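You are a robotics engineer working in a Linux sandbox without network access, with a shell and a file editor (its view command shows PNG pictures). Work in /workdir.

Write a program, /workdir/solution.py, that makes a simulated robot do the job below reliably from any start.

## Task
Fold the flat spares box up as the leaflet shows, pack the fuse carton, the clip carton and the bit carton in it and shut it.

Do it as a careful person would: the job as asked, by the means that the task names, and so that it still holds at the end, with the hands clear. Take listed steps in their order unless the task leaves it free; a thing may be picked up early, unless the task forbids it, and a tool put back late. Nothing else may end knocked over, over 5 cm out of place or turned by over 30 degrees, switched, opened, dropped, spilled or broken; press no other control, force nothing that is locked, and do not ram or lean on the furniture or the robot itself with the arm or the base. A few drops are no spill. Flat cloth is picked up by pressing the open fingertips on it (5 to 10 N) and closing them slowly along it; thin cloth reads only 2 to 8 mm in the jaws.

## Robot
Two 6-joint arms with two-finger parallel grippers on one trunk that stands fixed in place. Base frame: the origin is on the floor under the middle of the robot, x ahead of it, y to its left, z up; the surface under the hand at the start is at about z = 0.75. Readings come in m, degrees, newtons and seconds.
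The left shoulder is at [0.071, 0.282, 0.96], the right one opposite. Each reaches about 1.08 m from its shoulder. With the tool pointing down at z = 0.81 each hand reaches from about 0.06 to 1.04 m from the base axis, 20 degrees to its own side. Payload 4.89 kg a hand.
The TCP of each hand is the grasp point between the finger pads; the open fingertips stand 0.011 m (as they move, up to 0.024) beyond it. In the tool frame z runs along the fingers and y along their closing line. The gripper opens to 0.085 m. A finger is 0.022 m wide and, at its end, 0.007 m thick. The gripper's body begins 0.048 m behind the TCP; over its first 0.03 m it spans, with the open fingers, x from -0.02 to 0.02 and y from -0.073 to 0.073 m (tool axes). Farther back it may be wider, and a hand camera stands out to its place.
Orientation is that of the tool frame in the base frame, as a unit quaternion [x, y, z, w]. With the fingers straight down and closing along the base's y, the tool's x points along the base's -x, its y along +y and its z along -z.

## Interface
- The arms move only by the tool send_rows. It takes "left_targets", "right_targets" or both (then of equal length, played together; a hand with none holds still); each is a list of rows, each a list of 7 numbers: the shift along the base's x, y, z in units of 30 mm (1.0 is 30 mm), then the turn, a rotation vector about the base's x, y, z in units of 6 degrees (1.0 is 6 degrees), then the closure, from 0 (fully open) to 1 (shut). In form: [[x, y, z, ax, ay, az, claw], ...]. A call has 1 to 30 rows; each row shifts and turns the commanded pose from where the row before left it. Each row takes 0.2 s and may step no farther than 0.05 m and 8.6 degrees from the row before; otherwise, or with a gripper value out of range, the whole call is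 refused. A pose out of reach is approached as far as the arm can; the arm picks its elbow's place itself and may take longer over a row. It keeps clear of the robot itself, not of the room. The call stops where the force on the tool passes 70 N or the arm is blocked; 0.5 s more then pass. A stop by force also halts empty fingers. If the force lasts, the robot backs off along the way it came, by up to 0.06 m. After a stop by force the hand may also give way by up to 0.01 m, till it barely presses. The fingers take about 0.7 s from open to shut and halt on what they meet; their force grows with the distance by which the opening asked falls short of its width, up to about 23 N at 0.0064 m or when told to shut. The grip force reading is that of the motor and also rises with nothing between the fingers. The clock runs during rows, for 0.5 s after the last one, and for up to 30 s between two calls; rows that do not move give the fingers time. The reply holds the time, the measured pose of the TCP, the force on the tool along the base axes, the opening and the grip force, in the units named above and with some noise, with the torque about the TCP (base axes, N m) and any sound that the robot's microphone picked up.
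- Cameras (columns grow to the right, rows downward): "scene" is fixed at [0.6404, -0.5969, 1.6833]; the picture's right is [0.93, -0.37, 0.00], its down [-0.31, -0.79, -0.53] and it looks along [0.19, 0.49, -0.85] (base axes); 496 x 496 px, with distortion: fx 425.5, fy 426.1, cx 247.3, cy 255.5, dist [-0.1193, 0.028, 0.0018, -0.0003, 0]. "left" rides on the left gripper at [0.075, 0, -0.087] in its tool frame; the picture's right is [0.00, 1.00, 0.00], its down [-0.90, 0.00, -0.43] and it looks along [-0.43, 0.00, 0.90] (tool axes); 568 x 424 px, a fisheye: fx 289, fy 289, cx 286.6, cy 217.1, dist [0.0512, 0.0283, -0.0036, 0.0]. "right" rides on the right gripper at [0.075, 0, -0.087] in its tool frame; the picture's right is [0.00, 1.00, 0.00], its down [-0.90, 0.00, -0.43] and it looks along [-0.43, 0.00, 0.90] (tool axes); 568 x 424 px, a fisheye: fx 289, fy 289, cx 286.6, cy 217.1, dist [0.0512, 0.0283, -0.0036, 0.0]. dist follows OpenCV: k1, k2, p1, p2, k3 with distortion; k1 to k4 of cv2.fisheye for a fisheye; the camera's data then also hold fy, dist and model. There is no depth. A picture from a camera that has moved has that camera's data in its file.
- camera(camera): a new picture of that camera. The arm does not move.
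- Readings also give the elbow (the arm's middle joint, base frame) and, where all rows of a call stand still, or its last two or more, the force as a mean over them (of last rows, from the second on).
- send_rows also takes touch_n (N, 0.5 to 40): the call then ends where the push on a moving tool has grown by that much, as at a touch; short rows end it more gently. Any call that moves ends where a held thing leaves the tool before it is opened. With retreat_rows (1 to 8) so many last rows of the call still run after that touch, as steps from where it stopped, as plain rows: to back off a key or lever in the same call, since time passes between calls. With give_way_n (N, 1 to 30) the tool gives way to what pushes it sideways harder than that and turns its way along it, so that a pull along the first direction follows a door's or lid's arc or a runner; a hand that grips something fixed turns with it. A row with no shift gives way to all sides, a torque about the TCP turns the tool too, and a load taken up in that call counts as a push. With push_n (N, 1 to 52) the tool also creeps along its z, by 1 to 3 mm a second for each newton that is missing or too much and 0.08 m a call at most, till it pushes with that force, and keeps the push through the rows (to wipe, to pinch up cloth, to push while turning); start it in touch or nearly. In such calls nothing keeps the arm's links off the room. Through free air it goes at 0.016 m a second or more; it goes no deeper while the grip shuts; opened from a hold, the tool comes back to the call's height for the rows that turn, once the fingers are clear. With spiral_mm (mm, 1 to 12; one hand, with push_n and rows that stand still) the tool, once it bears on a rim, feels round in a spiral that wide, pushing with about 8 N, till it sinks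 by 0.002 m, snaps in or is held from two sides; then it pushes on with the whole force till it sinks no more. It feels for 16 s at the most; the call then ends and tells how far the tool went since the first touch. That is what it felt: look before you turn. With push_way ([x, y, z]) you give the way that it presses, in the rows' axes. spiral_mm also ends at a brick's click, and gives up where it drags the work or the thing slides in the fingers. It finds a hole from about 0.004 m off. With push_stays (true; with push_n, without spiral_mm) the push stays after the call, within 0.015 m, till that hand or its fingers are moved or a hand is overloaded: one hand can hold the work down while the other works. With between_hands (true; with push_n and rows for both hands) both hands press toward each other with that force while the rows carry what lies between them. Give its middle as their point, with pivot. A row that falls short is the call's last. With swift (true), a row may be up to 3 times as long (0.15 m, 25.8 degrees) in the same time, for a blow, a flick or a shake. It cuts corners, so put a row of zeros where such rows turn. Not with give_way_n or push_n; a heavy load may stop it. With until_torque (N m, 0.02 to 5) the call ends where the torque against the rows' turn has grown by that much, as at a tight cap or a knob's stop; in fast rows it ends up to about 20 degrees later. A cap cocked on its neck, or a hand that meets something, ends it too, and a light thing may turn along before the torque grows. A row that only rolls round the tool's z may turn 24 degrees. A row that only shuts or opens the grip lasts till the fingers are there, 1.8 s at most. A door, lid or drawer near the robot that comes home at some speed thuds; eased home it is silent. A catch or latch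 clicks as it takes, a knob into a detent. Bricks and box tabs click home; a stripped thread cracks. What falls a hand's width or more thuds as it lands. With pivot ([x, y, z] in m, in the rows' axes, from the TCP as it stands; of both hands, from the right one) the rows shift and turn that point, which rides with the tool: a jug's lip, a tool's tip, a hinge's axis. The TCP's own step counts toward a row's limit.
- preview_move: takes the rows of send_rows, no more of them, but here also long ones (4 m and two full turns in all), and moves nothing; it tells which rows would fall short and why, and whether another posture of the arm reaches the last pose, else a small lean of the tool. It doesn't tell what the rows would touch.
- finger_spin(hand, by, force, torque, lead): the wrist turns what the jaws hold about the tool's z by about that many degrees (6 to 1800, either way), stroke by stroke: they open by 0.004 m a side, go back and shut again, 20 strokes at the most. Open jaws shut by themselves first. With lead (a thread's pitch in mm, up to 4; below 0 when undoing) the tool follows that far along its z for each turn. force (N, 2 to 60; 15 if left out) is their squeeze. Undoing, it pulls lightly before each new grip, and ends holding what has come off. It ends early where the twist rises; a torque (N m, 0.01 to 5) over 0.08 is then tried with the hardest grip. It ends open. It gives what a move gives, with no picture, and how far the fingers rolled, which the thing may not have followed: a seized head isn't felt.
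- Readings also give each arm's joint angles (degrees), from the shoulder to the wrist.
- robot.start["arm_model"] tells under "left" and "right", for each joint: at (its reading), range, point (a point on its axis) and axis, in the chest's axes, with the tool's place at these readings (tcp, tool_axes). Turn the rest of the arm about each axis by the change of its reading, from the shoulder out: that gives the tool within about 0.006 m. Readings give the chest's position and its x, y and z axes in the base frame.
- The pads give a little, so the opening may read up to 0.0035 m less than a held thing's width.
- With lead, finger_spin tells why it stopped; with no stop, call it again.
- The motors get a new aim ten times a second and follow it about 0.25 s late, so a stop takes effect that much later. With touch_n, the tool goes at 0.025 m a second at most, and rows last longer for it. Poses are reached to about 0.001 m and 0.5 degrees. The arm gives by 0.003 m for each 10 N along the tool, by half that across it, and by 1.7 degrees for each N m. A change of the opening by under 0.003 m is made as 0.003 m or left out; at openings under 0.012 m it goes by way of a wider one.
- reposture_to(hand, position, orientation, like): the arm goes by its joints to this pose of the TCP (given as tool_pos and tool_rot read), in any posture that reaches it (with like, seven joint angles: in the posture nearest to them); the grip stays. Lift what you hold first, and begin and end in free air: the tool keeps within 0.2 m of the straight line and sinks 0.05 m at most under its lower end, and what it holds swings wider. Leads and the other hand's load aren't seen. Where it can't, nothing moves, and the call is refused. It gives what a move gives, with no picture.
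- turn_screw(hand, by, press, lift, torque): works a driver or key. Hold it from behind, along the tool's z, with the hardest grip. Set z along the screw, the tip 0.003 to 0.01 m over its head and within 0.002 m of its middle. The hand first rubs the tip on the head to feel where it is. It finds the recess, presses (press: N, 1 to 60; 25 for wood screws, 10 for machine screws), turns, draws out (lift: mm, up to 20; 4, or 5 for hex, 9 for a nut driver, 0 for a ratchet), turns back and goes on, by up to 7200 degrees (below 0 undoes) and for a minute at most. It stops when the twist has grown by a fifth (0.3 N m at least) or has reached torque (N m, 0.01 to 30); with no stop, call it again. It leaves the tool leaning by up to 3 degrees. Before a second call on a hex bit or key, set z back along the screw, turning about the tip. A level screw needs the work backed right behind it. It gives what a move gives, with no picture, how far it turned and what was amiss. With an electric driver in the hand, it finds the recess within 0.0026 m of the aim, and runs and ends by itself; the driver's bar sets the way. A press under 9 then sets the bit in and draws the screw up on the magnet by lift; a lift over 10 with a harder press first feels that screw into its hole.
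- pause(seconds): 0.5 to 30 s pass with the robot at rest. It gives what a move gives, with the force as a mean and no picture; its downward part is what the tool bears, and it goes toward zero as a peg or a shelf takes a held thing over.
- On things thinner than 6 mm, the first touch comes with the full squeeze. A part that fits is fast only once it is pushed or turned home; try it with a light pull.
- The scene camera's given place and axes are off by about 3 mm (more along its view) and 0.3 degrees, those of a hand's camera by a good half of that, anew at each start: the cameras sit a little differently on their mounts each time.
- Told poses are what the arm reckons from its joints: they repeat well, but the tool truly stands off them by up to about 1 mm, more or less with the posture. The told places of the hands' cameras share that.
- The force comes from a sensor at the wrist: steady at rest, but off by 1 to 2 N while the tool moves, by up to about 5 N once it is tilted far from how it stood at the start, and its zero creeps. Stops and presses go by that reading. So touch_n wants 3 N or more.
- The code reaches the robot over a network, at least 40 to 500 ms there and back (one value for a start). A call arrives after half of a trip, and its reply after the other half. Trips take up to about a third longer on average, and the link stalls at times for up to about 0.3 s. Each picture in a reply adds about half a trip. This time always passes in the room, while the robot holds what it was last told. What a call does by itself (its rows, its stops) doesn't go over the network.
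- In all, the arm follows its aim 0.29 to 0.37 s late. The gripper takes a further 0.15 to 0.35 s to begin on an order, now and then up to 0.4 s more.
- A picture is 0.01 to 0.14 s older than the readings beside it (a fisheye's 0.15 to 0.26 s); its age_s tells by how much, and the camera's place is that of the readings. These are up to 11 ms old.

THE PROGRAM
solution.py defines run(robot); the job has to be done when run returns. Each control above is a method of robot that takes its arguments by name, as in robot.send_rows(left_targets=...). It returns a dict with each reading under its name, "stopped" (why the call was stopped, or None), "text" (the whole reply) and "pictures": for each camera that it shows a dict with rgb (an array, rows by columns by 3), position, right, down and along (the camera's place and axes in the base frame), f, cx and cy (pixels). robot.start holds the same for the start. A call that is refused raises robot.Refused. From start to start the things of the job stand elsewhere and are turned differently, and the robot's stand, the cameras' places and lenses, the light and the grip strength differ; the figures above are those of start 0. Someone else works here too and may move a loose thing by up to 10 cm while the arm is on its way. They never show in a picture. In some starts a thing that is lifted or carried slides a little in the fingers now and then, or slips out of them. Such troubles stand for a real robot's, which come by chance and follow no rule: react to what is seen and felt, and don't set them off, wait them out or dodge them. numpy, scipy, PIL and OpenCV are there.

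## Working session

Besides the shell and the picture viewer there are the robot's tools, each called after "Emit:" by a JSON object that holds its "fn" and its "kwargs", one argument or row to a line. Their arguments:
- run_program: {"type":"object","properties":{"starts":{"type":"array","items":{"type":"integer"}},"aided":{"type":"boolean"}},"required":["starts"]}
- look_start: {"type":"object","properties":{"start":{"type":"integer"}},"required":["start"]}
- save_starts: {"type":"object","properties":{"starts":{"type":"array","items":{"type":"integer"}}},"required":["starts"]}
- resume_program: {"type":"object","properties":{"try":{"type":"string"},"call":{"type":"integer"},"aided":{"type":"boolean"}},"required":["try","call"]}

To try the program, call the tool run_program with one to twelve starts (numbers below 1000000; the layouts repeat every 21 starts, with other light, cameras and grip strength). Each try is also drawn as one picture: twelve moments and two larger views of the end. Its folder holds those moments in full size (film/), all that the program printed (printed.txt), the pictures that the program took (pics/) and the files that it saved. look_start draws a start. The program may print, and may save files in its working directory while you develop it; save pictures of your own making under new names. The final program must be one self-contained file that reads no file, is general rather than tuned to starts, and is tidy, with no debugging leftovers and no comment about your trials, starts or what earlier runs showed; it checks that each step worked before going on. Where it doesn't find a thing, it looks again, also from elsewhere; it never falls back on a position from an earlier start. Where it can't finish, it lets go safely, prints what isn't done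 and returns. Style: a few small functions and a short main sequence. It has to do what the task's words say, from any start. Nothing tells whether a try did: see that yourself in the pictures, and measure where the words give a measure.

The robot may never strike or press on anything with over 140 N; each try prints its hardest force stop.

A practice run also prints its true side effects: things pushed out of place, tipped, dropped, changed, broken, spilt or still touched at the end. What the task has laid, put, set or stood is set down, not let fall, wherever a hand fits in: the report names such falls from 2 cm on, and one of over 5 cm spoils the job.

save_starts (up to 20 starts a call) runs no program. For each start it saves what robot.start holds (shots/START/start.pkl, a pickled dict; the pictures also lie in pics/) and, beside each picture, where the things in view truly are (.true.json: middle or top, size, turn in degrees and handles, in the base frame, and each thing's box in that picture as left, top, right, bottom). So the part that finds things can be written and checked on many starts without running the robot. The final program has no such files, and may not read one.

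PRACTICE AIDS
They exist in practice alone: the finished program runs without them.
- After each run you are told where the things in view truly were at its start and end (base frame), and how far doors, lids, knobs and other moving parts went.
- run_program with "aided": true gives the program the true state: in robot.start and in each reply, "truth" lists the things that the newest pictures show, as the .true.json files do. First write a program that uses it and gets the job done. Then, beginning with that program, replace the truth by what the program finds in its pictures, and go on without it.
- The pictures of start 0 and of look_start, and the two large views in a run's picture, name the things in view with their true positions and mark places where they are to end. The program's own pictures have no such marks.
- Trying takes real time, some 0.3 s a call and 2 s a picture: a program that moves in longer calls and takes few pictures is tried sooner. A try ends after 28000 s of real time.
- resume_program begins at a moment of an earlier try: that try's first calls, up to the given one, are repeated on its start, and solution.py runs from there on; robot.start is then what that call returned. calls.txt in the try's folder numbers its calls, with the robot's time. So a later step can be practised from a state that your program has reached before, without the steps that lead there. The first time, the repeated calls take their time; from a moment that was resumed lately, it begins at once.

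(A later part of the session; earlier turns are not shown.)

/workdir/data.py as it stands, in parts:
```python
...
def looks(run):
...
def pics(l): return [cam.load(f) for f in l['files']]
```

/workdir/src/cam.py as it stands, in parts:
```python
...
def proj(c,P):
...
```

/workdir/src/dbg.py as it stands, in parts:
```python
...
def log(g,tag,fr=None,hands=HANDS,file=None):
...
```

```bash
cd /workdir && cat src/fold.py src/main0.py src/dbg.py
```

```text
# ---------------------------------------------------------------- laying the blank out
def reaching(hand, p):
    """The pose, leant toward the shoulder as far as the reach asks, with its lowest edge kept at its height."""
    out = p[:2] - SHOULDER[hand]
    lean = np.clip((np.linalg.norm(out) - REACH) / 4.5, 0, 15)
    p = np.array([*p[:3], *(-lean * out / np.linalg.norm(out)), *p[5:]])
    return changed(p, by=(0, 0, heel(p)))


def cage(frame, corner, front_hand, z=-2, slack=0):
    """Shut fingers in one front corner of the blank (1 left, -1 right) and in the notch across from it."""
    points = {front_hand: (-151.5 - slack, corner * (95.5 + slack), z),
              OTHER[front_hand]: (148 + 0.6 * slack, -corner * (115 + 1.4 * slack), z)}
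    return {h: reaching(h, pose(frame, p, 90 * SIDE[front_hand])) for h, p in points.items()}


def slide_path(start, goal, cartons):
    """Frames from start to goal along the gentlest bow that keeps the blank off the cartons and their board."""
    t = np.linspace(0, 1, 31)[:, None]
    headings = start[2] + t * (goal[2] - start[2])
    middles = (1 - t) * to_base(start, MIDDLE) + t * to_base(goal, MIDDLE)
    rim = outline(BLANK, 0, 0)[:, :2]

    def bowed(bow):
        bent = middles - [0, bow] * np.minimum(np.minimum(4 * t, 2 - 2 * t), 1)
        return np.array([[*(m - turned(MIDDLE, h[0])), h[0]] for m, h in zip(bent, headings)])

    def room(path):
        return min(np.linalg.norm(to_base(f, rim) - c[:2], axis=1).min() for f in path[3:] for c in cartons)

    return max(map(bowed, range(0, 61, 10)), key=lambda path: min(room(path), 80))


def slide_blank(rig, frame, goal, edge, cartons):
    """Cage the blank between the fingers and slide it to the goal, or half way round if it is out of reach."""
    front_hand = "right" if frame[2] > 0 else "left"
    corner = SIDE[front_hand]
    if frame[2] < -95:
        corner, middle = -corner, (edge + 170, to_base(frame, MIDDLE)[1] - 30)
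        goal = np.array([*(middle - turned(MIDDLE, -75)), -75])
    held = lambda f, z=-2, slack=0: cage(f, corner, front_hand, z, slack)
    path = [held(f) for f in slide_path(frame, goal, cartons)]
    for hand in HANDS:
        if path[0][hand][0] < edge + 15:
            for p in path:
                p[hand][2] += 3 * (edge - 25 < p[hand][0] < edge)
    first = {h: changed(p, z=path[0][h][2]) for h, p in held(frame, slack=7).items()}
    rig.move(held(frame, 90, 7))
    rig.move(held(frame, 7, 7), step=30)
    rig.move({h: [first[h], first[h], path[0][h]] for h in HANDS}, step=1.5)
    rig.move({h: [p[h] for p in path] for h in HANDS})
    rig.move(held(goal, 0, 4), step=3)
    rig.move(held(goal, 90, 4))


# ---------------------------------------------------------------- folding
def hold_down(rig, hand, frame, point, lean):
    """Press the card on the table with the shut fingers."""
    p = pose(frame, (*point, 0), -90 * SIDE[hand], lean)
    rig.go(hand, changed(p, z=HOVER), changed(p, z=heel(p) + 8))
    rig.go(hand, changed(p, z=heel(p) - 7), step=2)
    if rig.force(hand)[2] < 10:
        raise Failed("the card is not held down")


def crease(rig, hand, frame, hinge, out, arm, top):
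    """Fold a panel that overhangs the table up from below, past where it is to stay, and let it spring back."""
    spin = (out + 45 * SIDE[hand]) % 180 - 90 - 45 * SIDE[hand]

    def at(angle):
        c, s = way(angle)
        p = pose(frame, (*(hinge + way(out) * (arm * c + MID * s)), MID + arm * s - MID * c), spin,
                 way(out) * np.interp(angle, [110, 170], [45, 15]))
        up = attitude(p).apply([0, PAD[1], 0])
        return changed(p, by=-up * np.sign(up[2]))

    under = changed(at(0), by=(0, 0, -24))
    outside = changed(under, by=(*way(out + frame[2]) * 28, 8))
    rest = int(0.4 * top)
    rig.go(hand, changed(outside, z=HOVER), outside, outside, under)
    rig.go(hand, *map(at, [*range(-10, top, 10), top]), step=8)
    rig.pause(5.5)
    rig.go(hand, *map(at, [*range(top - 15, rest, -15), rest]), changed(at(rest), z=HOVER))


def fold_ear(rig, hand, frame, end, top):
    """Sweep an ear (end 1 at the back, -1 at the front) round into the tray."""
    def at(angle, z=20):
        c, s = way(angle)
        off = MID + PAD[1] * abs(s) + PAD[0] * abs(c)
        return pose(frame, (end * (83.2 + 40 * c + off * s), SIDE[hand] * (87 + off * c - 40 * s), z), -90 * SIDE[hand])

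    rig.go(hand, at(-45, HOVER), at(-45))
    rig.go(hand, *map(at, range(-30, top + 1, 10)), step=10)
    rig.pause(3)
    rig.go(hand, *map(at, range(top - 20, 55, -15)), at(55), at(55, HOVER))


def seat_ear(rig, hand, frame):
    """Press a front ear down, which draws its side upright, so that the wall top can pass over it."""
    top = pose(frame, (-83, 58 * SIDE[hand], 60), -90 * SIDE[hand])
    rig.go(hand, changed(top, z=80), top)
    rig.go(hand, changed(top, z=46), step=3, wait=2)
    rig.go(hand, changed(top, z=HOVER))


def roll_front(rig, frame):
    """Raise the front wall with the open left hand and roll the inner wall over the ears."""
    def at(wall, inner):
        lean = np.interp(inner, [35, 100, 140, 155], [35, 22, 22, 0])
        arm = np.interp(inner, [55, 80, 115, 145], [36, 29, 31, 44])
        c, s = way(inner or wall)
        top = way(np.interp(inner, [0, 30, 110], [0, 17, 97]))
        if inner:
            x, z = -85.6 + 6.9 * top[1] + arm * s - MID * c, 50.4 + 6.9 * top[0] + arm * c + MID * s
        else:
            x, z = -85.6 - 92 * c - MID * s, MID + 92 * s - MID * c
        gap = 46 if inner <= 90 else min(46, (x + 88.5) / way(lean)[0])
        edge = gap / 2 + np.interp(inner + lean, [80, 100], [PAD[1], 0])
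        return pose(frame, (x, 35, z), -90, (-lean, 0), gap, (0, edge))

    under = changed(at(0, 0), by=(-8, 0, -38))
    outside = changed(under, by=(-28, 0, 20))
    rig.go("left", changed(outside, z=HOVER), outside, outside, under)
    rig.go("left", *[at(a, 0) for a in range(-15, 91, 5)], *[at(90, a) for a in range(5, 116, 5)], wait=1)
    rig.go("left", *[at(90, a) for a in range(120, 156, 5)], step=2.5, wait=2)


def lock_front(rig, frame):
    """Pinch the inner wall home, low down, then press its top till the tabs click."""
    for gap, z in ((28, 9), (24, 9), (19, 11), (14, 13), (10, 14), (0, 15)):
        rig.go("left", pose(frame, (-87.5 + max(gap, 10) / 2, 35, z), -90, gap=gap), step=3, wait=3)
    pinched = rig.gap("left")
    rig.go("left", changed(rig.aim["left"], gap=30), wait=5)
    top = pose(frame, (-82, 35, 70), -90)
    rig.go("left", changed(rig.aim["left"], z=70), top, wait=3)
    rig.go("left", changed(top, z=54))
    rig.go("left", changed(top, z=46), step=2, wait=3)
    clicked = "click" in rig.reply["text"]
    rig.go("left", changed(top, z=HOVER))
    if pinched > 12 or not clicked:
        raise Failed("the front wall has not locked")


# ---------------------------------------------------------------- moving the tray
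def take_wall(rig, grip, thickness):
    """Take the tray by a wall with the right hand."""
    opened = changed(grip, gap=thickness + 21)
    above = changed(opened, by=attitude(grip).apply([0, 0, -50]))
    rig.go("right", changed(above, z=HOVER), above)
    if rig.go("right", opened, touch=10):
        raise Failed("the fingers have missed the tray's wall")
    rig.go("right", grip, wait=4)
    if abs(rig.gap("right") - thickness) > 2.5:
        raise Failed("the tray's wall is not in the fingers")


def leave_wall(rig):
    opened = changed(rig.at("right"), gap=rig.gap("right") + 18)
    rig.go("right", opened, wait=4)
    rig.go("right", changed(opened, by=attitude(opened).apply([0, 0, -70])))


def drag_tray(rig, frames, point, spin):
    stand_by(rig, "left")
    take_wall(rig, pose(frames[0], (*point, 22), spin), 3)
    rig.go("right", *[pose(f, (*point, 23.5), spin) for f in frames], step=20)
    leave_wall(rig)


# ---------------------------------------------------------------- packing and shutting
def put_carton(rig, carton, width, tray, slot):
    """Take a carton across its width with the left hand and set it down in the tray."""
    grip = pose(carton, (0, 0, BOARD + 3), gap=width + 18)
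    rig.go("left", changed(grip, z=42))
    if rig.go("left", grip, touch=8):
        raise Failed("the fingers have met something beside the carton")
    rig.go("left", changed(grip, gap=width - 8), wait=5)
    if abs(rig.gap("left") - width) > 4:
        raise Failed("the carton is not in the fingers")
    above = pose(tray, (*slot, 68), -90, gap=width - 8)
    rig.go("left", changed(rig.aim["left"], z=68), changed(rig.aim["left"], z=68), above, above, changed(above, z=30))
    rig.go("left", changed(above, z=0), touch=4)
    rig.go("left", changed(rig.aim["left"], gap=width + 10), wait=4)
    rig.go("left", changed(rig.aim["left"], z=HOVER))


def shut_lid(rig, tray):
    """The left hand swings the lid over; the right holds the tray, then bends the flap in behind the front wall."""
    def lid(angle):
        c, s = way(angle)
        arm = np.interp(angle, [0, 30, 60, 110, 135, 180], [156, 148, 148, 65, 65, 61])
        arm, z = (arm + 49, MID) if angle <= 90 else (arm, 50.4)
        lean = np.interp(angle, [0, 40, 110, 170], [30, 45, 45, 0])
        return pose(tray, (-86.6 - arm * c - MID * s, 15, z + arm * s - MID * c), 0, (-lean, 0), 0, (-PAD[0], 0))

    def flap(x, z=57):
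        return pose(tray, (x + PAD[0], -20, z), 180, (np.interp(x, [76, 98], [15, 5]), 0))

    take_wall(rig, pose(tray, (82.5, -46, 28), 90, (0, -40)), 10)
    rig.go("right", changed(rig.aim["right"], z=25), step=2)
    under = changed(lid(0), by=(0, 0, -16))
    outside = changed(under, by=(-35, 0, 5))
    rig.go("left", changed(outside, z=130), outside, outside, under)
    rig.go("left", *map(lid, range(0, 146, 5)), step=10, wait=2)
    leave_wall(rig)
    rig.go("right", pose(tray, (150, -100, 90), 90, (0, -40)), flap(140, 75), flap(125))
    rig.go("left", *map(lid, [150, 155, 160, 165]), step=5, wait=2)
    rig.go("right", flap(105), flap(77), step=3, wait=2)
    rig.go("left", lid(168), lid(171), lid(174), step=2, wait=2)
    rig.go("right", flap(100, 59), flap(120, HOVER), step=10)
    rig.go("left", lid(178), lid(181.5), step=2, wait=5)
    rig.go("left", changed(lid(180), z=HOVER), step=10)


def flipped(frame):
    return np.array([*frame[:2], wrap(frame[2] + 180)])
def see(rig,tag,fr,dx=0):
    look(rig,fr[0]+dx,fr[1]); keep(tag); f=true_frame(); log(rig,tag,None,[]); return f
def true_carton(name):
    t=TRUTH[name+' carton']; return np.array([t['centre'][0]*1000,t['centre'][1]*1000,(t['yaw']+170)%180-170])
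def run(robot):
    rig=Rig(Spy(robot)); RIG.append(rig)
    try: job(rig)
    except Failed as e:
        print('FAILED',e); log(rig,'fail',LAST[0]); rig.picture('scene')
def job(rig):
    look(rig,720,10,410,235); keep('survey'); fr=true_frame()
    edge=EDGE[np.argmin(np.linalg.norm(np.array(STARTS)-fr[:2],axis=1))]
    cartons=[true_carton(n) for n in CARTONS]
    goal=np.array([edge+22,min(-80,min(c[1] for c in cartons)-215),0])
    for i in range(3):
        slide_blank(rig,fr,goal,edge,cartons); fr=see(rig,'blank',goal,50); print('off',fr-goal)
        if abs(fr[0]-goal[0]-3)<18 and abs(fr[2])<4: break
    hold={'right':((25,-25),(10,-20)),'left':((10,25),(0,22))}
    hold_down(rig,'right',fr,*hold['right']); crease(rig,'left',fr,(-62,86.5),90,35,170); fr=see(rig,'side',fr,50)
    hold_down(rig,'left',fr,*hold['left']); crease(rig,'right',fr,(-62,-86.5),-90,35,170)
    fold_ear(rig,'right',fr,1,160); fold_ear(rig,'right',fr,-1,150); seat_ear(rig,'right',fr); fr=see(rig,'ears',fr,50)
    hold_down(rig,'right',fr,*hold['right']); fold_ear(rig,'left',fr,1,160); fold_ear(rig,'left',fr,-1,150); seat_ear(rig,'left',fr); log(rig,'ears2',fr,[]); LAST[0]=fr
    roll_front(rig,fr); log(rig,'rolled',fr,['left']); lock_front(rig,fr); fr=see(rig,'tray',fr,50)
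    path=[np.array([np.interp(t,[0,.45,1],[fr[0],edge+50,edge+225]),fr[1],fr[2]+t*(-180-fr[2])]) for t in np.linspace(0,1,37)]
    drag_tray(rig,path,(50,86.5),180); fr=flipped(see(rig,'turned',path[-1],-80))
    hold_down(rig,'right',fr,(-205,-15),(0,-20)); crease(rig,'left',fr,(-255,82),90,30,170); crease(rig,'left',fr,(-298.8,35),180,30,115); fr=flipped(see(rig,'wing',fr,-80))
    hold_down(rig,'left',fr,(-205,15),(0,20)); crease(rig,'right',fr,(-255,-82),-90,30,170); fr=flipped(see(rig,'wings',fr,-80))
    goal=np.array([max(edge+92,680),-75,-10]); drag_tray(rig,[fr,goal],(-50,-86.5),0); fr=flipped(see(rig,'pulled',goal)); LAST[0]=fr
    for n,size in CARTONS.items():
        stand_by(rig,'right'); c=true_carton(n); rig.go('left',pose(c,(0,0,HOVER),gap=size[1]+18),wait=2); rig.picture('left'); keep(n)
        c2=true_carton(n)
        if np.abs(c2-c).max()>3: print('MOVED',n,c,c2); c=c2; rig.go('left',pose(c,(0,0,HOVER),gap=size[1]+18),wait=2); rig.picture('left'); keep(n)
        put_carton(rig,c,size[1],fr,SLOTS[n]); print(n,to_frame(fr,true_carton(n)[:2]),true_carton(n)[2]); fr=flipped(see(rig,'packed',fr))
    shut_lid(rig,fr); see(rig,'shut',fr)


# ---------------------------------------------------------------- development aids
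import json
np.set_printoptions(precision=1,suppress=True,linewidth=200)
EDGE=[500,560,500,550,555,600,605,605,500,600,505,650,550,550,510,655,500,500,605,600]
STARTS=[(644,-203),(707,-218),(739,-137),(793,-38),(735,-228),(839,-285),(760,-192),(808,-271),(732,-191),(776,-40),(675,-280),(781,-181),(714,-246),(696,-68),(727,-243),(837,-130),(679,-65),(671,-169),(839,-47),(765,-51)]
TRUTH={}; FRESH=set(); NCALL=[0]; RIG=[]; LAST=[None]; KEPT=[]; PICS=[]; NPIC=[0]
AB={'left side':'L','right side':'R','left front ear':'lf','right front ear':'rf','left back ear':'lb','right back ear':'rb','front wall':'F','wall top':'T','inner wall':'I','back wall':'B','lid':'lid','left lid wing':'lw','right lid wing':'rw','lid flap':'fl'}
def _note(r):
    FRESH.clear()
    for t in r.get('truth') or []:
        n=t['name'].replace('flat spares box','').strip() or 'box'
        if n in TRUTH and (n=='box' or 'carton' in n):
            d=np.linalg.norm(np.array(t['centre'])-TRUTH[n]['centre'])
            if d>.012: print(f'   ~{NCALL[0]} {n} {TRUTH[n]["centre"]}{TRUTH[n]["yaw"]:.0f} -> {t["centre"]}{t["yaw"]:.0f}',file=LOG,flush=True)
        TRUTH[n]=t; FRESH.add(n)
LOG=open('long.txt','w')
class Spy:
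    def __init__(s,robot): s._r=robot; s.start=robot.start; s.Refused=robot.Refused; _note(robot.start)
    def __getattr__(s,n):
        f=getattr(s._r,n)
        def call(**k):
            r=f(**k); NCALL[0]+=1; _note(r)
            if n=='camera': PICS.append((NCALL[0],k['camera'],NPIC[0])); NPIC[0]+=1
            else:
                ex=[l for l in r['text'].split('\n') if l and not any(l.startswith(a) for a in ('time_s','left_','right_','chest','left joints allow','right joints allow','stops so far'))]
                if ex: print(f'   !{NCALL[0]}',' | '.join(ex)[:300],file=LOG,flush=True)
                if RIG: RIG[0].reply=r; log(RIG[0],'',LAST[0],file=LOG)
            return r
        return call
def keep(tag):
    KEPT.append(dict(tag=tag,pics=list(PICS),truth=dict(TRUTH),fresh=list(FRESH))); PICS.clear()
    json.dump(KEPT,open('looks.json','w'))
def true_frame():
    b=TRUTH['box']; return np.array([b['centre'][0]*1000,b['centre'][1]*1000,wrap(b['yaw']+90)])
def log(g,tag,fr=None,hands=HANDS,file=None):
    fr=np.zeros(3) if fr is None else fr
    o=f'{NCALL[0]:3d} {tag:7s}'
    for h in hands:
        p=g.at(h); f=g.force(h); f[:2]=turned(f[:2],-fr[2]); o+=f' {h[0]}{to_frame(fr,p[:3])}g{g.gap(h):.0f} f{f}'
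    if 'box' in FRESH:
        b=TRUTH['box']; t=true_frame(); o+=' box(%.0f,%.0f,%.0f,h%.0f,t%.0f)'%(*to_frame(fr,t[:2]),b['centre'][2]*1000-751,wrap(t[2]-fr[2]),b['tilt'])
    o+=' '+' '.join(f"{a}={TRUTH[n]['now']:.0f}" for n,a in AB.items() if n in FRESH and abs(TRUTH[n]['now'])>1.5)
    print(o,file=file or LOG,flush=True)
    if tag in('fail','shut'): print(o)
AIMS={}
_move=Rig.move; _init=Rig.__init__; _pause=Rig.pause
def _keep(g):
    AIMS[NCALL[0]]={h:[float(v) for v in g.aim[h]] for h in HANDS}; json.dump(AIMS,open('aims.json','w'))
def _m(g,*a,**k):
    try: return _move(g,*a,**k)
    finally: _keep(g)
def _p(g,*a,**k):
    _pause(g,*a,**k); _keep(g)
def _i(g,robot):
    _init(g,robot)
    if RESUME: NCALL[0]=RESUME[0]
    if RESUME and RESUME[1]: g.aim={h:np.array(v) for h,v in RESUME[1].items()}
Rig.move=_m; Rig.__init__=_i; Rig.pause=_p
```

```bash
cd /workdir && cat data.py src/cam.py src/rect.py drift.py; ls; ls runs; ls shots/0 shots/0/pics; cat shots/0/pics/*scene*.true.json
```

```text
import json,glob,sys,numpy as np
sys.path.insert(0,'src'); import cam
def looks(run):
    fs=sorted(glob.glob(f'runs/{run}/pics/*.png'))
    out=[]
    L=json.load(open(f'runs/{run}/looks.json'))
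    for l in L:
        l['files']=[fs[3+i][:-4] for _,c,i in l['pics']]
        for f,(_,c,i) in zip(l['files'],l['pics']): assert f.endswith(c),(f,c)
        l['run']=run; out.append(l)
    return out
def pics(l): return [cam.load(f) for f in l['files']]
import numpy as np, cv2, json, pickle
def rays(c, px):
    px=np.asarray(px,float).reshape(-1,1,2)
    K=np.array([[c['f'],0,c['cx']],[0,c['fy'],c['cy']],[0,0,1]])
    d=np.array(c['dist'],float)
    u=(cv2.fisheye.undistortPoints(px,K,d) if c['model']=='fisheye' else cv2.undistortPoints(px,K,d)).reshape(-1,2)
    return u[:,:1]*np.array(c['right'])+u[:,1:]*np.array(c['down'])+np.array(c['along'])
def onz(c,px,z):
    r=rays(c,px); p=np.array(c['position'])
    return p+r*((z-p[2])/r[:,2:])
def proj(c,P):
    P=np.asarray(P,float); sh=P.shape[:-1]
    q=(P.reshape(-1,3)-np.array(c['position']))@np.array([c['right'],c['down'],c['along']]).T
    d=c['dist']
    if c['model']=='fisheye':
        r=np.hypot(q[:,0],q[:,1])+1e-12; t=np.arctan2(r,q[:,2]); t2=t*t
        s=t*(1+t2*(d[0]+t2*(d[1]+t2*(d[2]+t2*d[3]))))/r
        x,y=q[:,0]*s,q[:,1]*s
    else:
        a,b=q[:,0]/q[:,2],q[:,1]/q[:,2]; r2=a*a+b*b
        k=1+r2*(d[0]+r2*(d[1]+r2*d[4]))
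        x=a*k+2*d[2]*a*b+d[3]*(r2+2*a*a); y=b*k+d[2]*(r2+2*b*b)+2*d[3]*a*b
    return np.stack([c['f']*x+c['cx'],c['fy']*y+c['cy']],-1).reshape(*sh,2)
def load(p):
    from PIL import Image
    c=json.load(open(p+'.json')); c['rgb']=np.array(Image.open(p+'.png').convert('RGB')); return c
import sys; sys.path.insert(0,'/workdir/src')
from cam import *
from PIL import Image
def plane_view(c,o,u,v,ur,vr,res):
    us=np.arange(ur[0],ur[1],res); vs=np.arange(vr[1],vr[0],-res)
    P=np.array(o)+us[None,:,None]*np.array(u)+vs[:,None,None]*np.array(v)
    px=proj(c,P).astype(np.float32)
    return cv2.remap(c['rgb'],px[...,0],px[...,1],cv2.INTER_CUBIC)
import sys,json,re,numpy as np
np.set_printoptions(precision=1,suppress=True,linewidth=200)
d=sys.argv[1]; A=json.load(open(f'runs/{d}/aims.json'))
for l in open(f'runs/{d}/long.txt'):
    m=re.match(r'\s*(\d+)\s+l\[(.*?)\]g\S+ f\[(.*?)\] r\[(.*?)\]g\S+ f\[(.*?)\]',l)
    if m and m[1] in A and int(m[1])<int(sys.argv[2]):
        v=[np.array(m[i].split(),float) for i in (2,3,4,5)]; a=A[m[1]]
        print(m[1],'L',v[0]-a['left'][:3],v[1],'R',v[2]-a['right'][:3],v[3])
__pycache__
data.py
drift.py
exp.py
exp1.py
exp_close.py
exp_drift.py
lay.py
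mk.py
parts.txt
pics
runs
shots
solution.py
src
start0
steps.py
v
002_start0
003_start2
004_start2
005_start12
005_start2
005_start4
006_start2
007_start2
008_start12
008_start2
008_start4
009_start2
010_start2
011_start2
012_start2
013_start2
014_start2
015_start2
016_start2
017_start2
018_start2
019_start2
020_start2
021_start2
022_start2
023_start2
024_start2
025_start2
026_start2
027_start2
028_start2
029_start2
030_start2
031_start2
032_start2
033_start0
033_start11
033_start14
033_start15
033_start19
033_start3
033_start5
033_start6
034_start15
035_start15
036_start15
037_start19
038_start0
038_start11
038_start15
038_start19
038_start6
038_start9
039_start11
039_start19
039_start4
039_start8
040_start19
041_start19
shots/0:
pics
start.pkl

shots/0/pics:
000_left.json
000_left.png
000_left.true.json
000_right.json
000_right.png
000_right.true.json
000_scene.json
000_scene.png
000_scene.true.json
{"time_s": 0.0, "things": [{"name": "flat spares box", "centre": [0.644, -0.203, 0.751], "size": [0.173, 0.173, 0.003], "yaw": -26.0, "tilt": 0, "foot_top_z": [0.75, 0.753], "box": [142, 297, 229, 372]}, {"name": "fuse carton", "centre": [0.633, 0.207, 0.769], "size": [0.06, 0.044, 0.02], "yaw": -74.0, "tilt": 0, "foot_top_z": [0.759, 0.779], "box": [127, 190, 152, 215]}, {"name": "flat spares box inside", "top": [0.644, -0.201, 0.753], "size": [0.146, 0.136], "yaw": -26.0}, {"name": "clip carton", "centre": [0.71, 0.235, 0.769], "size": [0.075, 0.046, 0.021], "yaw": -70.0, "tilt": 0, "foot_top_z": [0.759, 0.78], "box": [149, 174, 179, 200]}, {"name": "bit carton", "centre": [0.787, 0.264, 0.768], "size": [0.07, 0.04, 0.019], "yaw": -66.0, "tilt": 0, "foot_top_z": [0.759, 0.778], "box": [173, 161, 200, 185]}, {"name": "spares board", "centre": [0.71, 0.235, 0.754], "size":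 [0.1, 0.25, 0.009], "yaw": -70.0, "tilt": 0, "foot_top_z": [0.75, 0.759], "box": [119, 159, 209, 224]}, {"name": "flat spares box left front ear", "centre": [0.494, -0.255, 0.751], "handles": [[0.493, -0.279, 0.751]], "moves": "turns", "axis": [-0.9, 0.44, 0.0], "pivot": [0.507, -0.228, 0.751], "now": -0.0, "shut_open": [90.0, 0.0], "box": [119, 362, 142, 391]}, {"name": "flat spares box left side", "centre": [0.544, -0.154, 0.751], "moves": "turns", "axis": [0.44, 0.9, 0.0], "pivot": [0.566, -0.165, 0.751], "now": 0.0, "shut_open": [90.0, 0.0], "box": [121, 296, 158, 365]}, {"name": "flat spares box front wall", "centre": [0.594, -0.303, 0.751], "moves": "turns", "axis": [-0.9, 0.44, 0.0], "pivot": [0.605, -0.281, 0.751], "now": -0.0, "shut_open": [90.0, 0.0], "box": [138, 365, 220, 396]}, {"name": "steel parts dish", "centre": [0.68, 0.54, 0.762], "size": [0.105, 0.102, 0.024], "yaw": -90.0, "tilt": 0, "foot_top_z": [0.75, 0.774], "box": [114, 111, 148, 137]}, {"name": "flat spares box wall top", "centre": [0.582, -0.328, 0.751], "moves": "turns", "axis": [-0.9, 0.44, 0.0], "pivot": [0.584, -0.325, 0.751], "now": -0.0, "shut_open": [90.0, 0.0], "box": [139, 387, 215, 398]}, {"name": "flat spares box inner wall", "centre": [0.57, -0.352, 0.751], "handles": [[0.563, -0.367, 0.751]], "moves": "turns", "axis": [-0.9, 0.44, 0.0], "pivot": [0.581, -0.331, 0.751], "now": -0.0, "shut_open": [90.0, 0.0], "box": [135, 390, 215, 421]}, {"name": "flat spares box left back ear", "centre": [0.593, -0.055, 0.751], "handles": [[0.611, -0.04, 0.751]], "moves": "turns", "axis": [0.9, -0.44, 0.0], "pivot": [0.58, -0.079, 0.751], "now": 0.0, "shut_open": [90.0, 0.0], "box": [139, 276, 161, 298]}, {"name": "flat spares box back wall", "centre": [0.693, -0.103, 0.751], "moves": "turns", "axis":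 [0.9, -0.44, 0.0], "pivot": [0.682, -0.125, 0.751], "now": -0.0, "shut_open": [90.0, 0.0], "box": [158, 279, 230, 302]}, {"name": "flat spares box right front ear", "centre": [0.693, -0.353, 0.751], "handles": [[0.679, -0.372, 0.751]], "moves": "turns", "axis": [-0.9, 0.44, 0.0], "pivot": [0.707, -0.327, 0.751], "now": -0.0, "shut_open": [90.0, 0.0], "box": [218, 371, 240, 400]}, {"name": "flat spares box right side", "centre": [0.743, -0.252, 0.751], "moves": "turns", "axis": [-0.44, -0.9, 0.0], "pivot": [0.721, -0.241, 0.751], "now": 0.0, "shut_open": [90.0, 0.0], "box": [220, 303, 248, 374]}]}
```

```bash
cd /workdir && python3 -c "
from PIL import Image
W=Image.new('RGB',(5*396,4*396))
for s in range(20):
    W.paste(Image.open(f'shots/{s}/pics/000_scene.png').resize((396,396)),((s%5)*396,(s//5)*396))
W.save('v/m.png')
"
```

```text
(no output)
```

View /workdir/v/m.png

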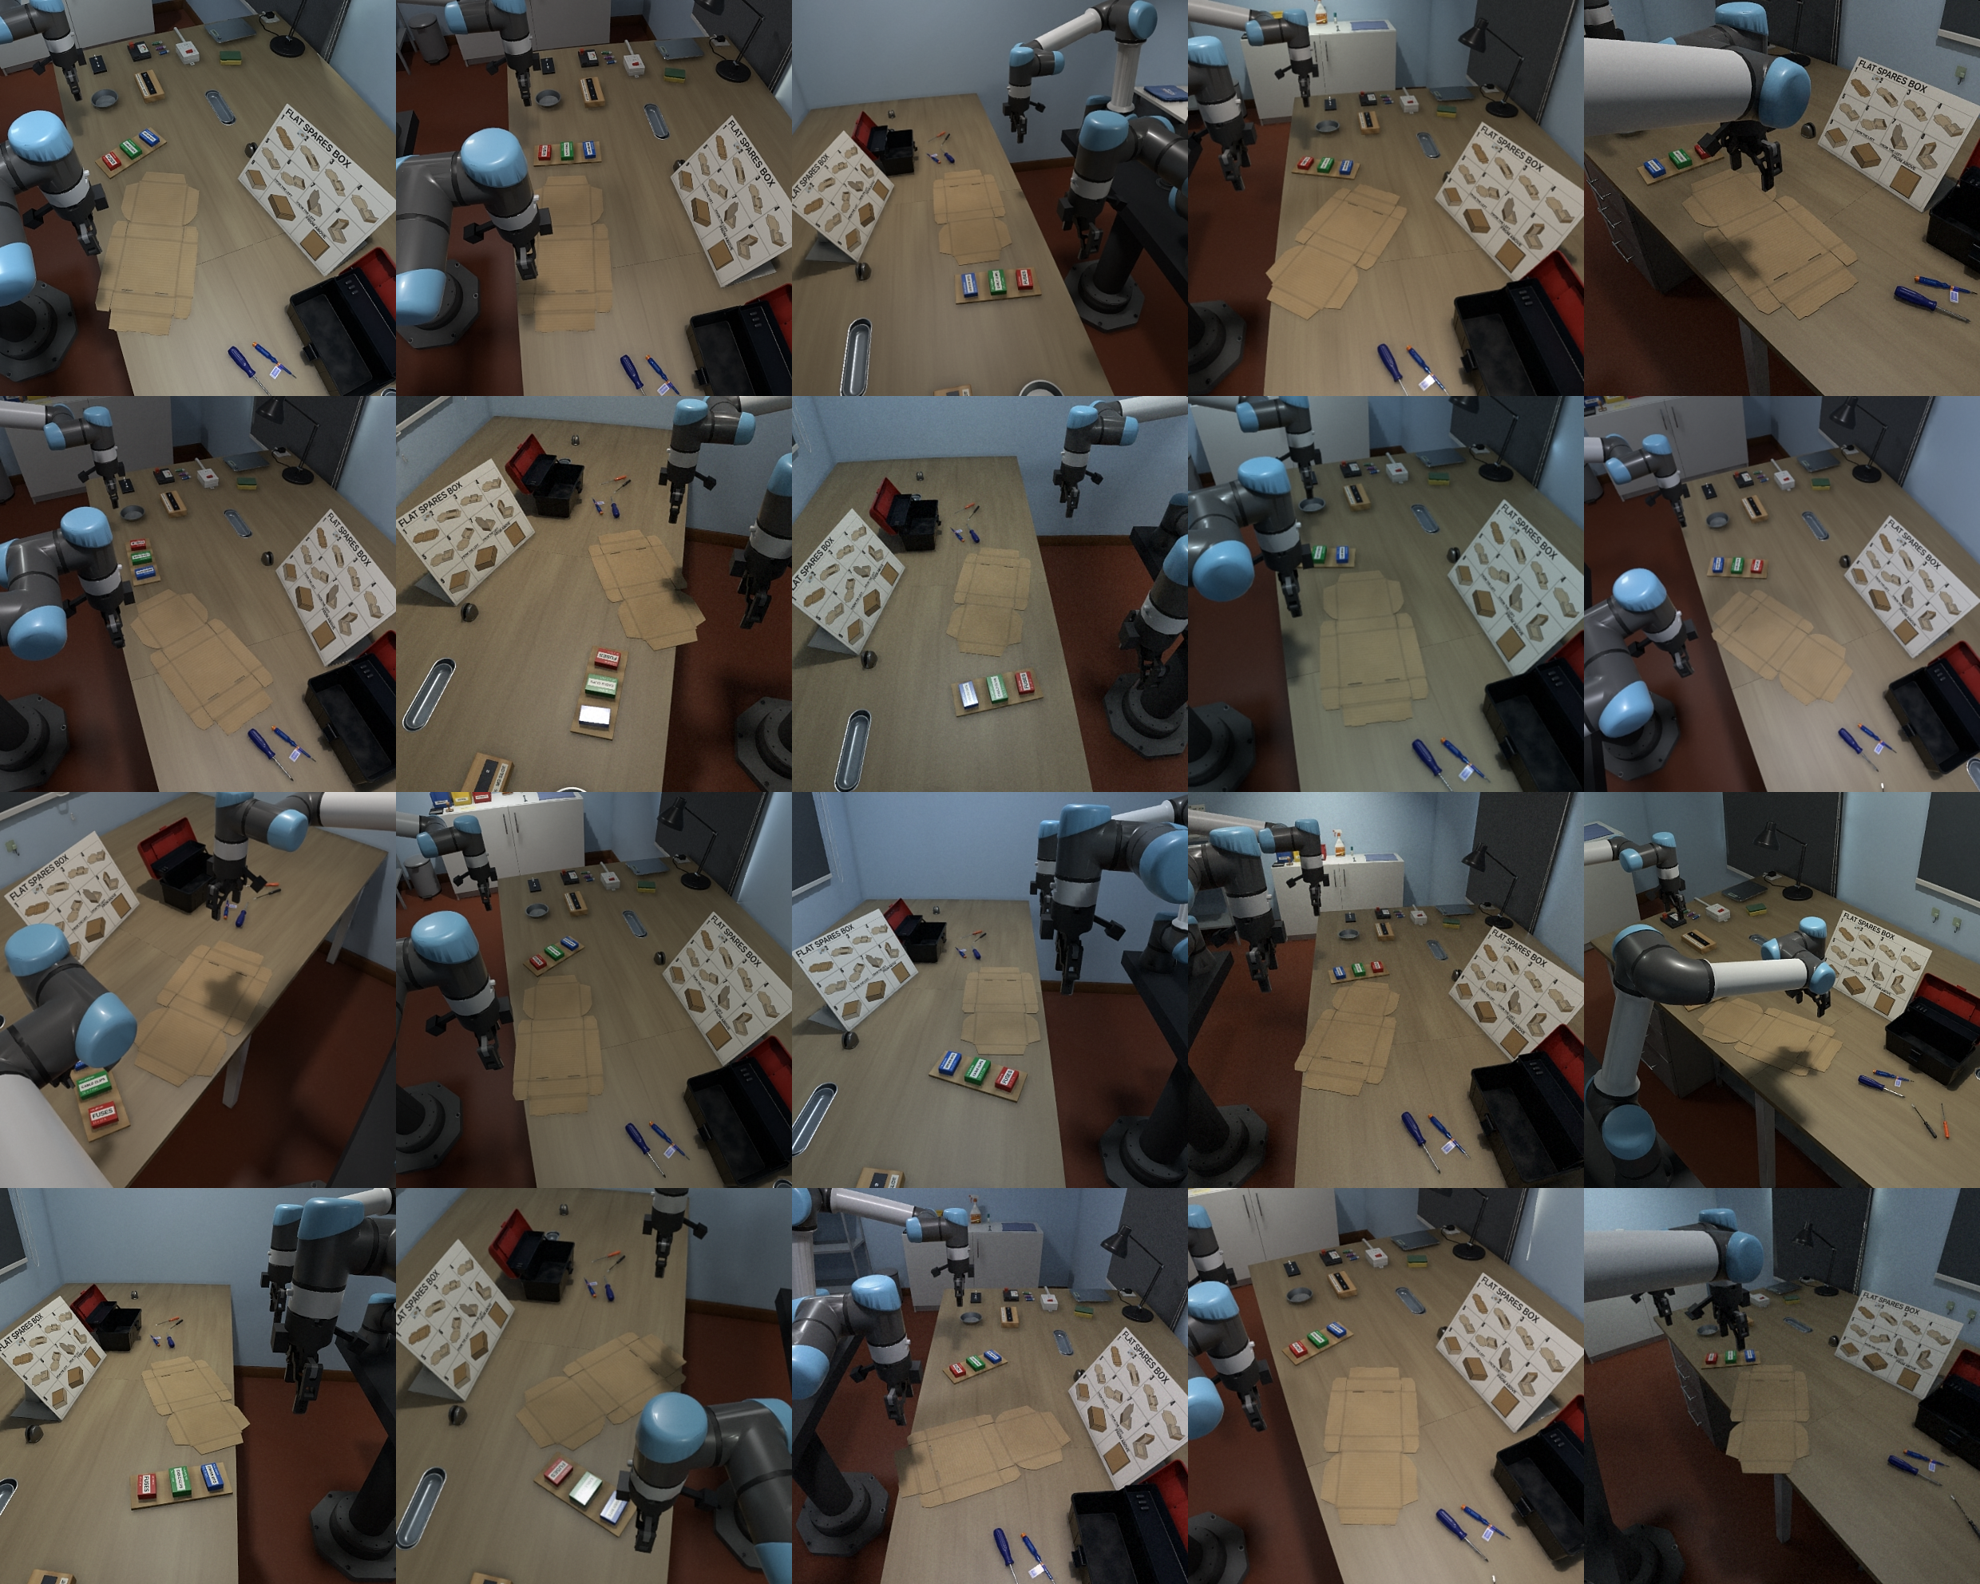

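```bash
cd /workdir && python3 -c "
from data import *
from PIL import Image, ImageDraw
L=looks('039_start11')
print([(l['tag'],len(l['files'])) for l in L])
fs=[(l['tag'],f) for l in L for f in l['files']]
w,h=426,318
W=Image.new('RGB',(5*w,6*h))
for i,(t,f) in enumerate(fs[:30]):
    im=Image.open(f+'.png').resize((w,h)); ImageDraw.Draw(im).text((4,4),t+' '+f[-9:],fill='yellow')
    W.paste(im,((i%5)*w,(i//5)*h))
W.save('v/m.png')
print(open(fs[0][1]+'.json').read())
"
```

```text
[('survey', 2), ('blank', 2), ('side', 2), ('ears', 2), ('tray', 2), ('turned', 2), ('wing', 2), ('wings', 2), ('pulled', 2), ('clip', 1), ('packed', 2), ('fuse', 1), ('packed', 2), ('bit', 1), ('packed', 2), ('shut', 2)]
{"position": [0.7182, 0.3214, 1.2711], "right": [1.0, 0.0031, 0.0053], "down": [0.0006, -0.9036, 0.4284], "along": [0.0061, -0.4284, -0.9036], "f": 289.0, "cx": 286.6, "cy": 217.1, "fy": 289.0, "dist": [0.0512, 0.0283, -0.0036, 0.0], "model": "fisheye", "age_s": 0.224}
```

View /workdir/v/m.png

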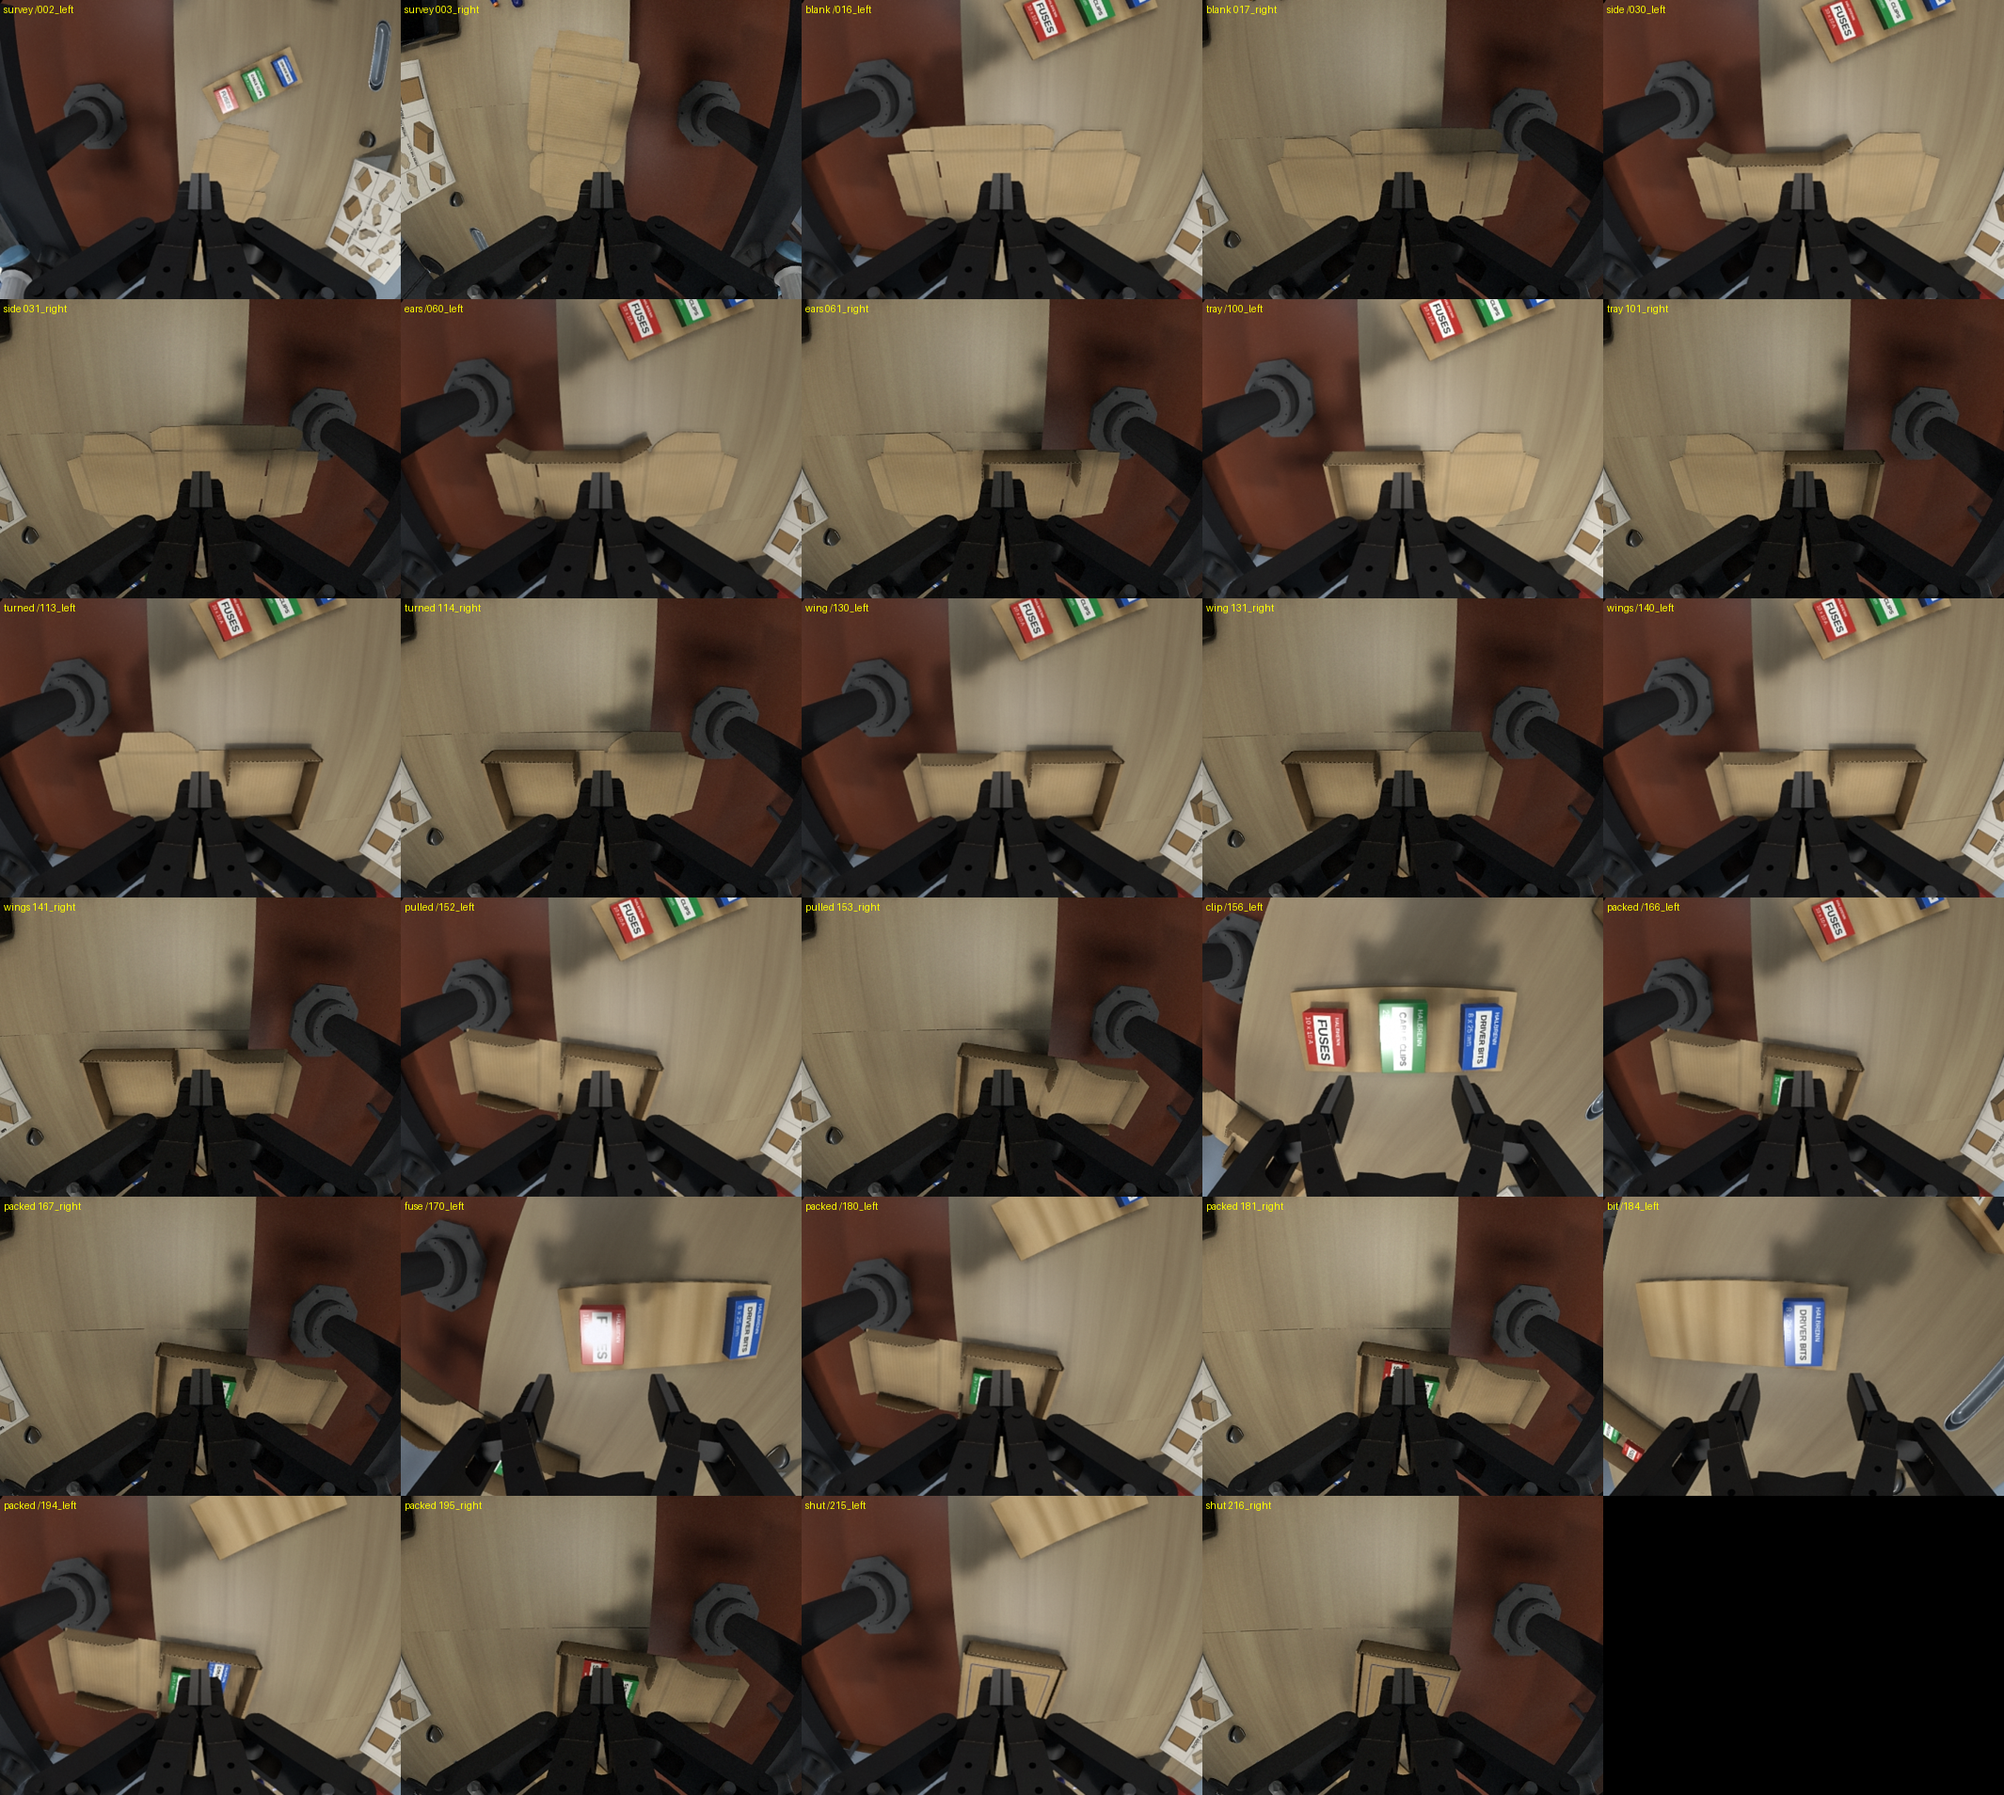

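```bash
cd /workdir && cat > v1.py <<'E'
from data import *
import cv2
from PIL import Image
runs=['033_start0','033_start3','033_start5','033_start6','033_start14','033_start15','038_start9','039_start4','039_start8','039_start11']
rows=[]
import matplotlib; matplotlib.use('Agg'); import matplotlib.pyplot as plt
fig,ax=plt.subplots(4,5,figsize=(20,14))
for k,r in enumerate(runs):
    l=looks(r)[0]; b=l['truth']['box']; h=np.radians(b['yaw']+90); R=np.array([[np.cos(h),np.sin(h)],[-np.sin(h),np.cos(h)]])
    for j,c in enumerate(pics(l)):
        im=cv2.GaussianBlur(c['rgb'].astype(np.float32),(0,0),1); L=np.log(im+2)
        def samp(P):
            px=cam.proj(c,P); ok=(px[:,0]>0)&(px[:,0]<567)&(px[:,1]>0)&(px[:,1]<423); px=px[ok].round().astype(int); v=L[px[:,1],px[:,0]]; v=v[v[:,0]>3.6]
            return v[:,0]-v[:,2],v[:,0]-v[:,1]
        rng=np.random.default_rng(0)
        q=rng.uniform([-.18,-.075],[.32,.075],(600,2))@R+b['centre'][:2]
        A=ax[(k//5)*2+j,k%5]
        t=rng.uniform([-.25,-.2],[.4,.2],(3000,2)); t=t[(abs(t[:,1])>.145)|(t[:,0]<-.2)|(t[:,0]>.35)]@R+b['centre'][:2]
        A.plot(*samp(np.c_[t,np.full(len(t),.75)]),'.',c='b',ms=2)
        A.plot(*samp(np.c_[q,np.full(len(q),.753)]),'.',c='orange',ms=2)
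        t=rng.uniform([.3,-.4],[.48,.3],(400,2)); A.plot(*samp(np.c_[t,np.full(len(t),.75)]),'.',c='r',ms=2)
        A.set_xlim(0,1.4); A.set_ylim(-.1,1.1); A.set_title(r+' '+'LR'[j]); A.grid()
plt.tight_layout(); plt.savefig('v/m.png',dpi=80)
E
python3 v1.py
```

```text
Traceback (most recent call last):
  File "/workdir/v1.py", line 6, in <module>
    import matplotlib; matplotlib.use('Agg'); import matplotlib.pyplot as plt
    ^^^^^^^^^^^^^^^^^
ModuleNotFoundError: No module named 'matplotlib'
```

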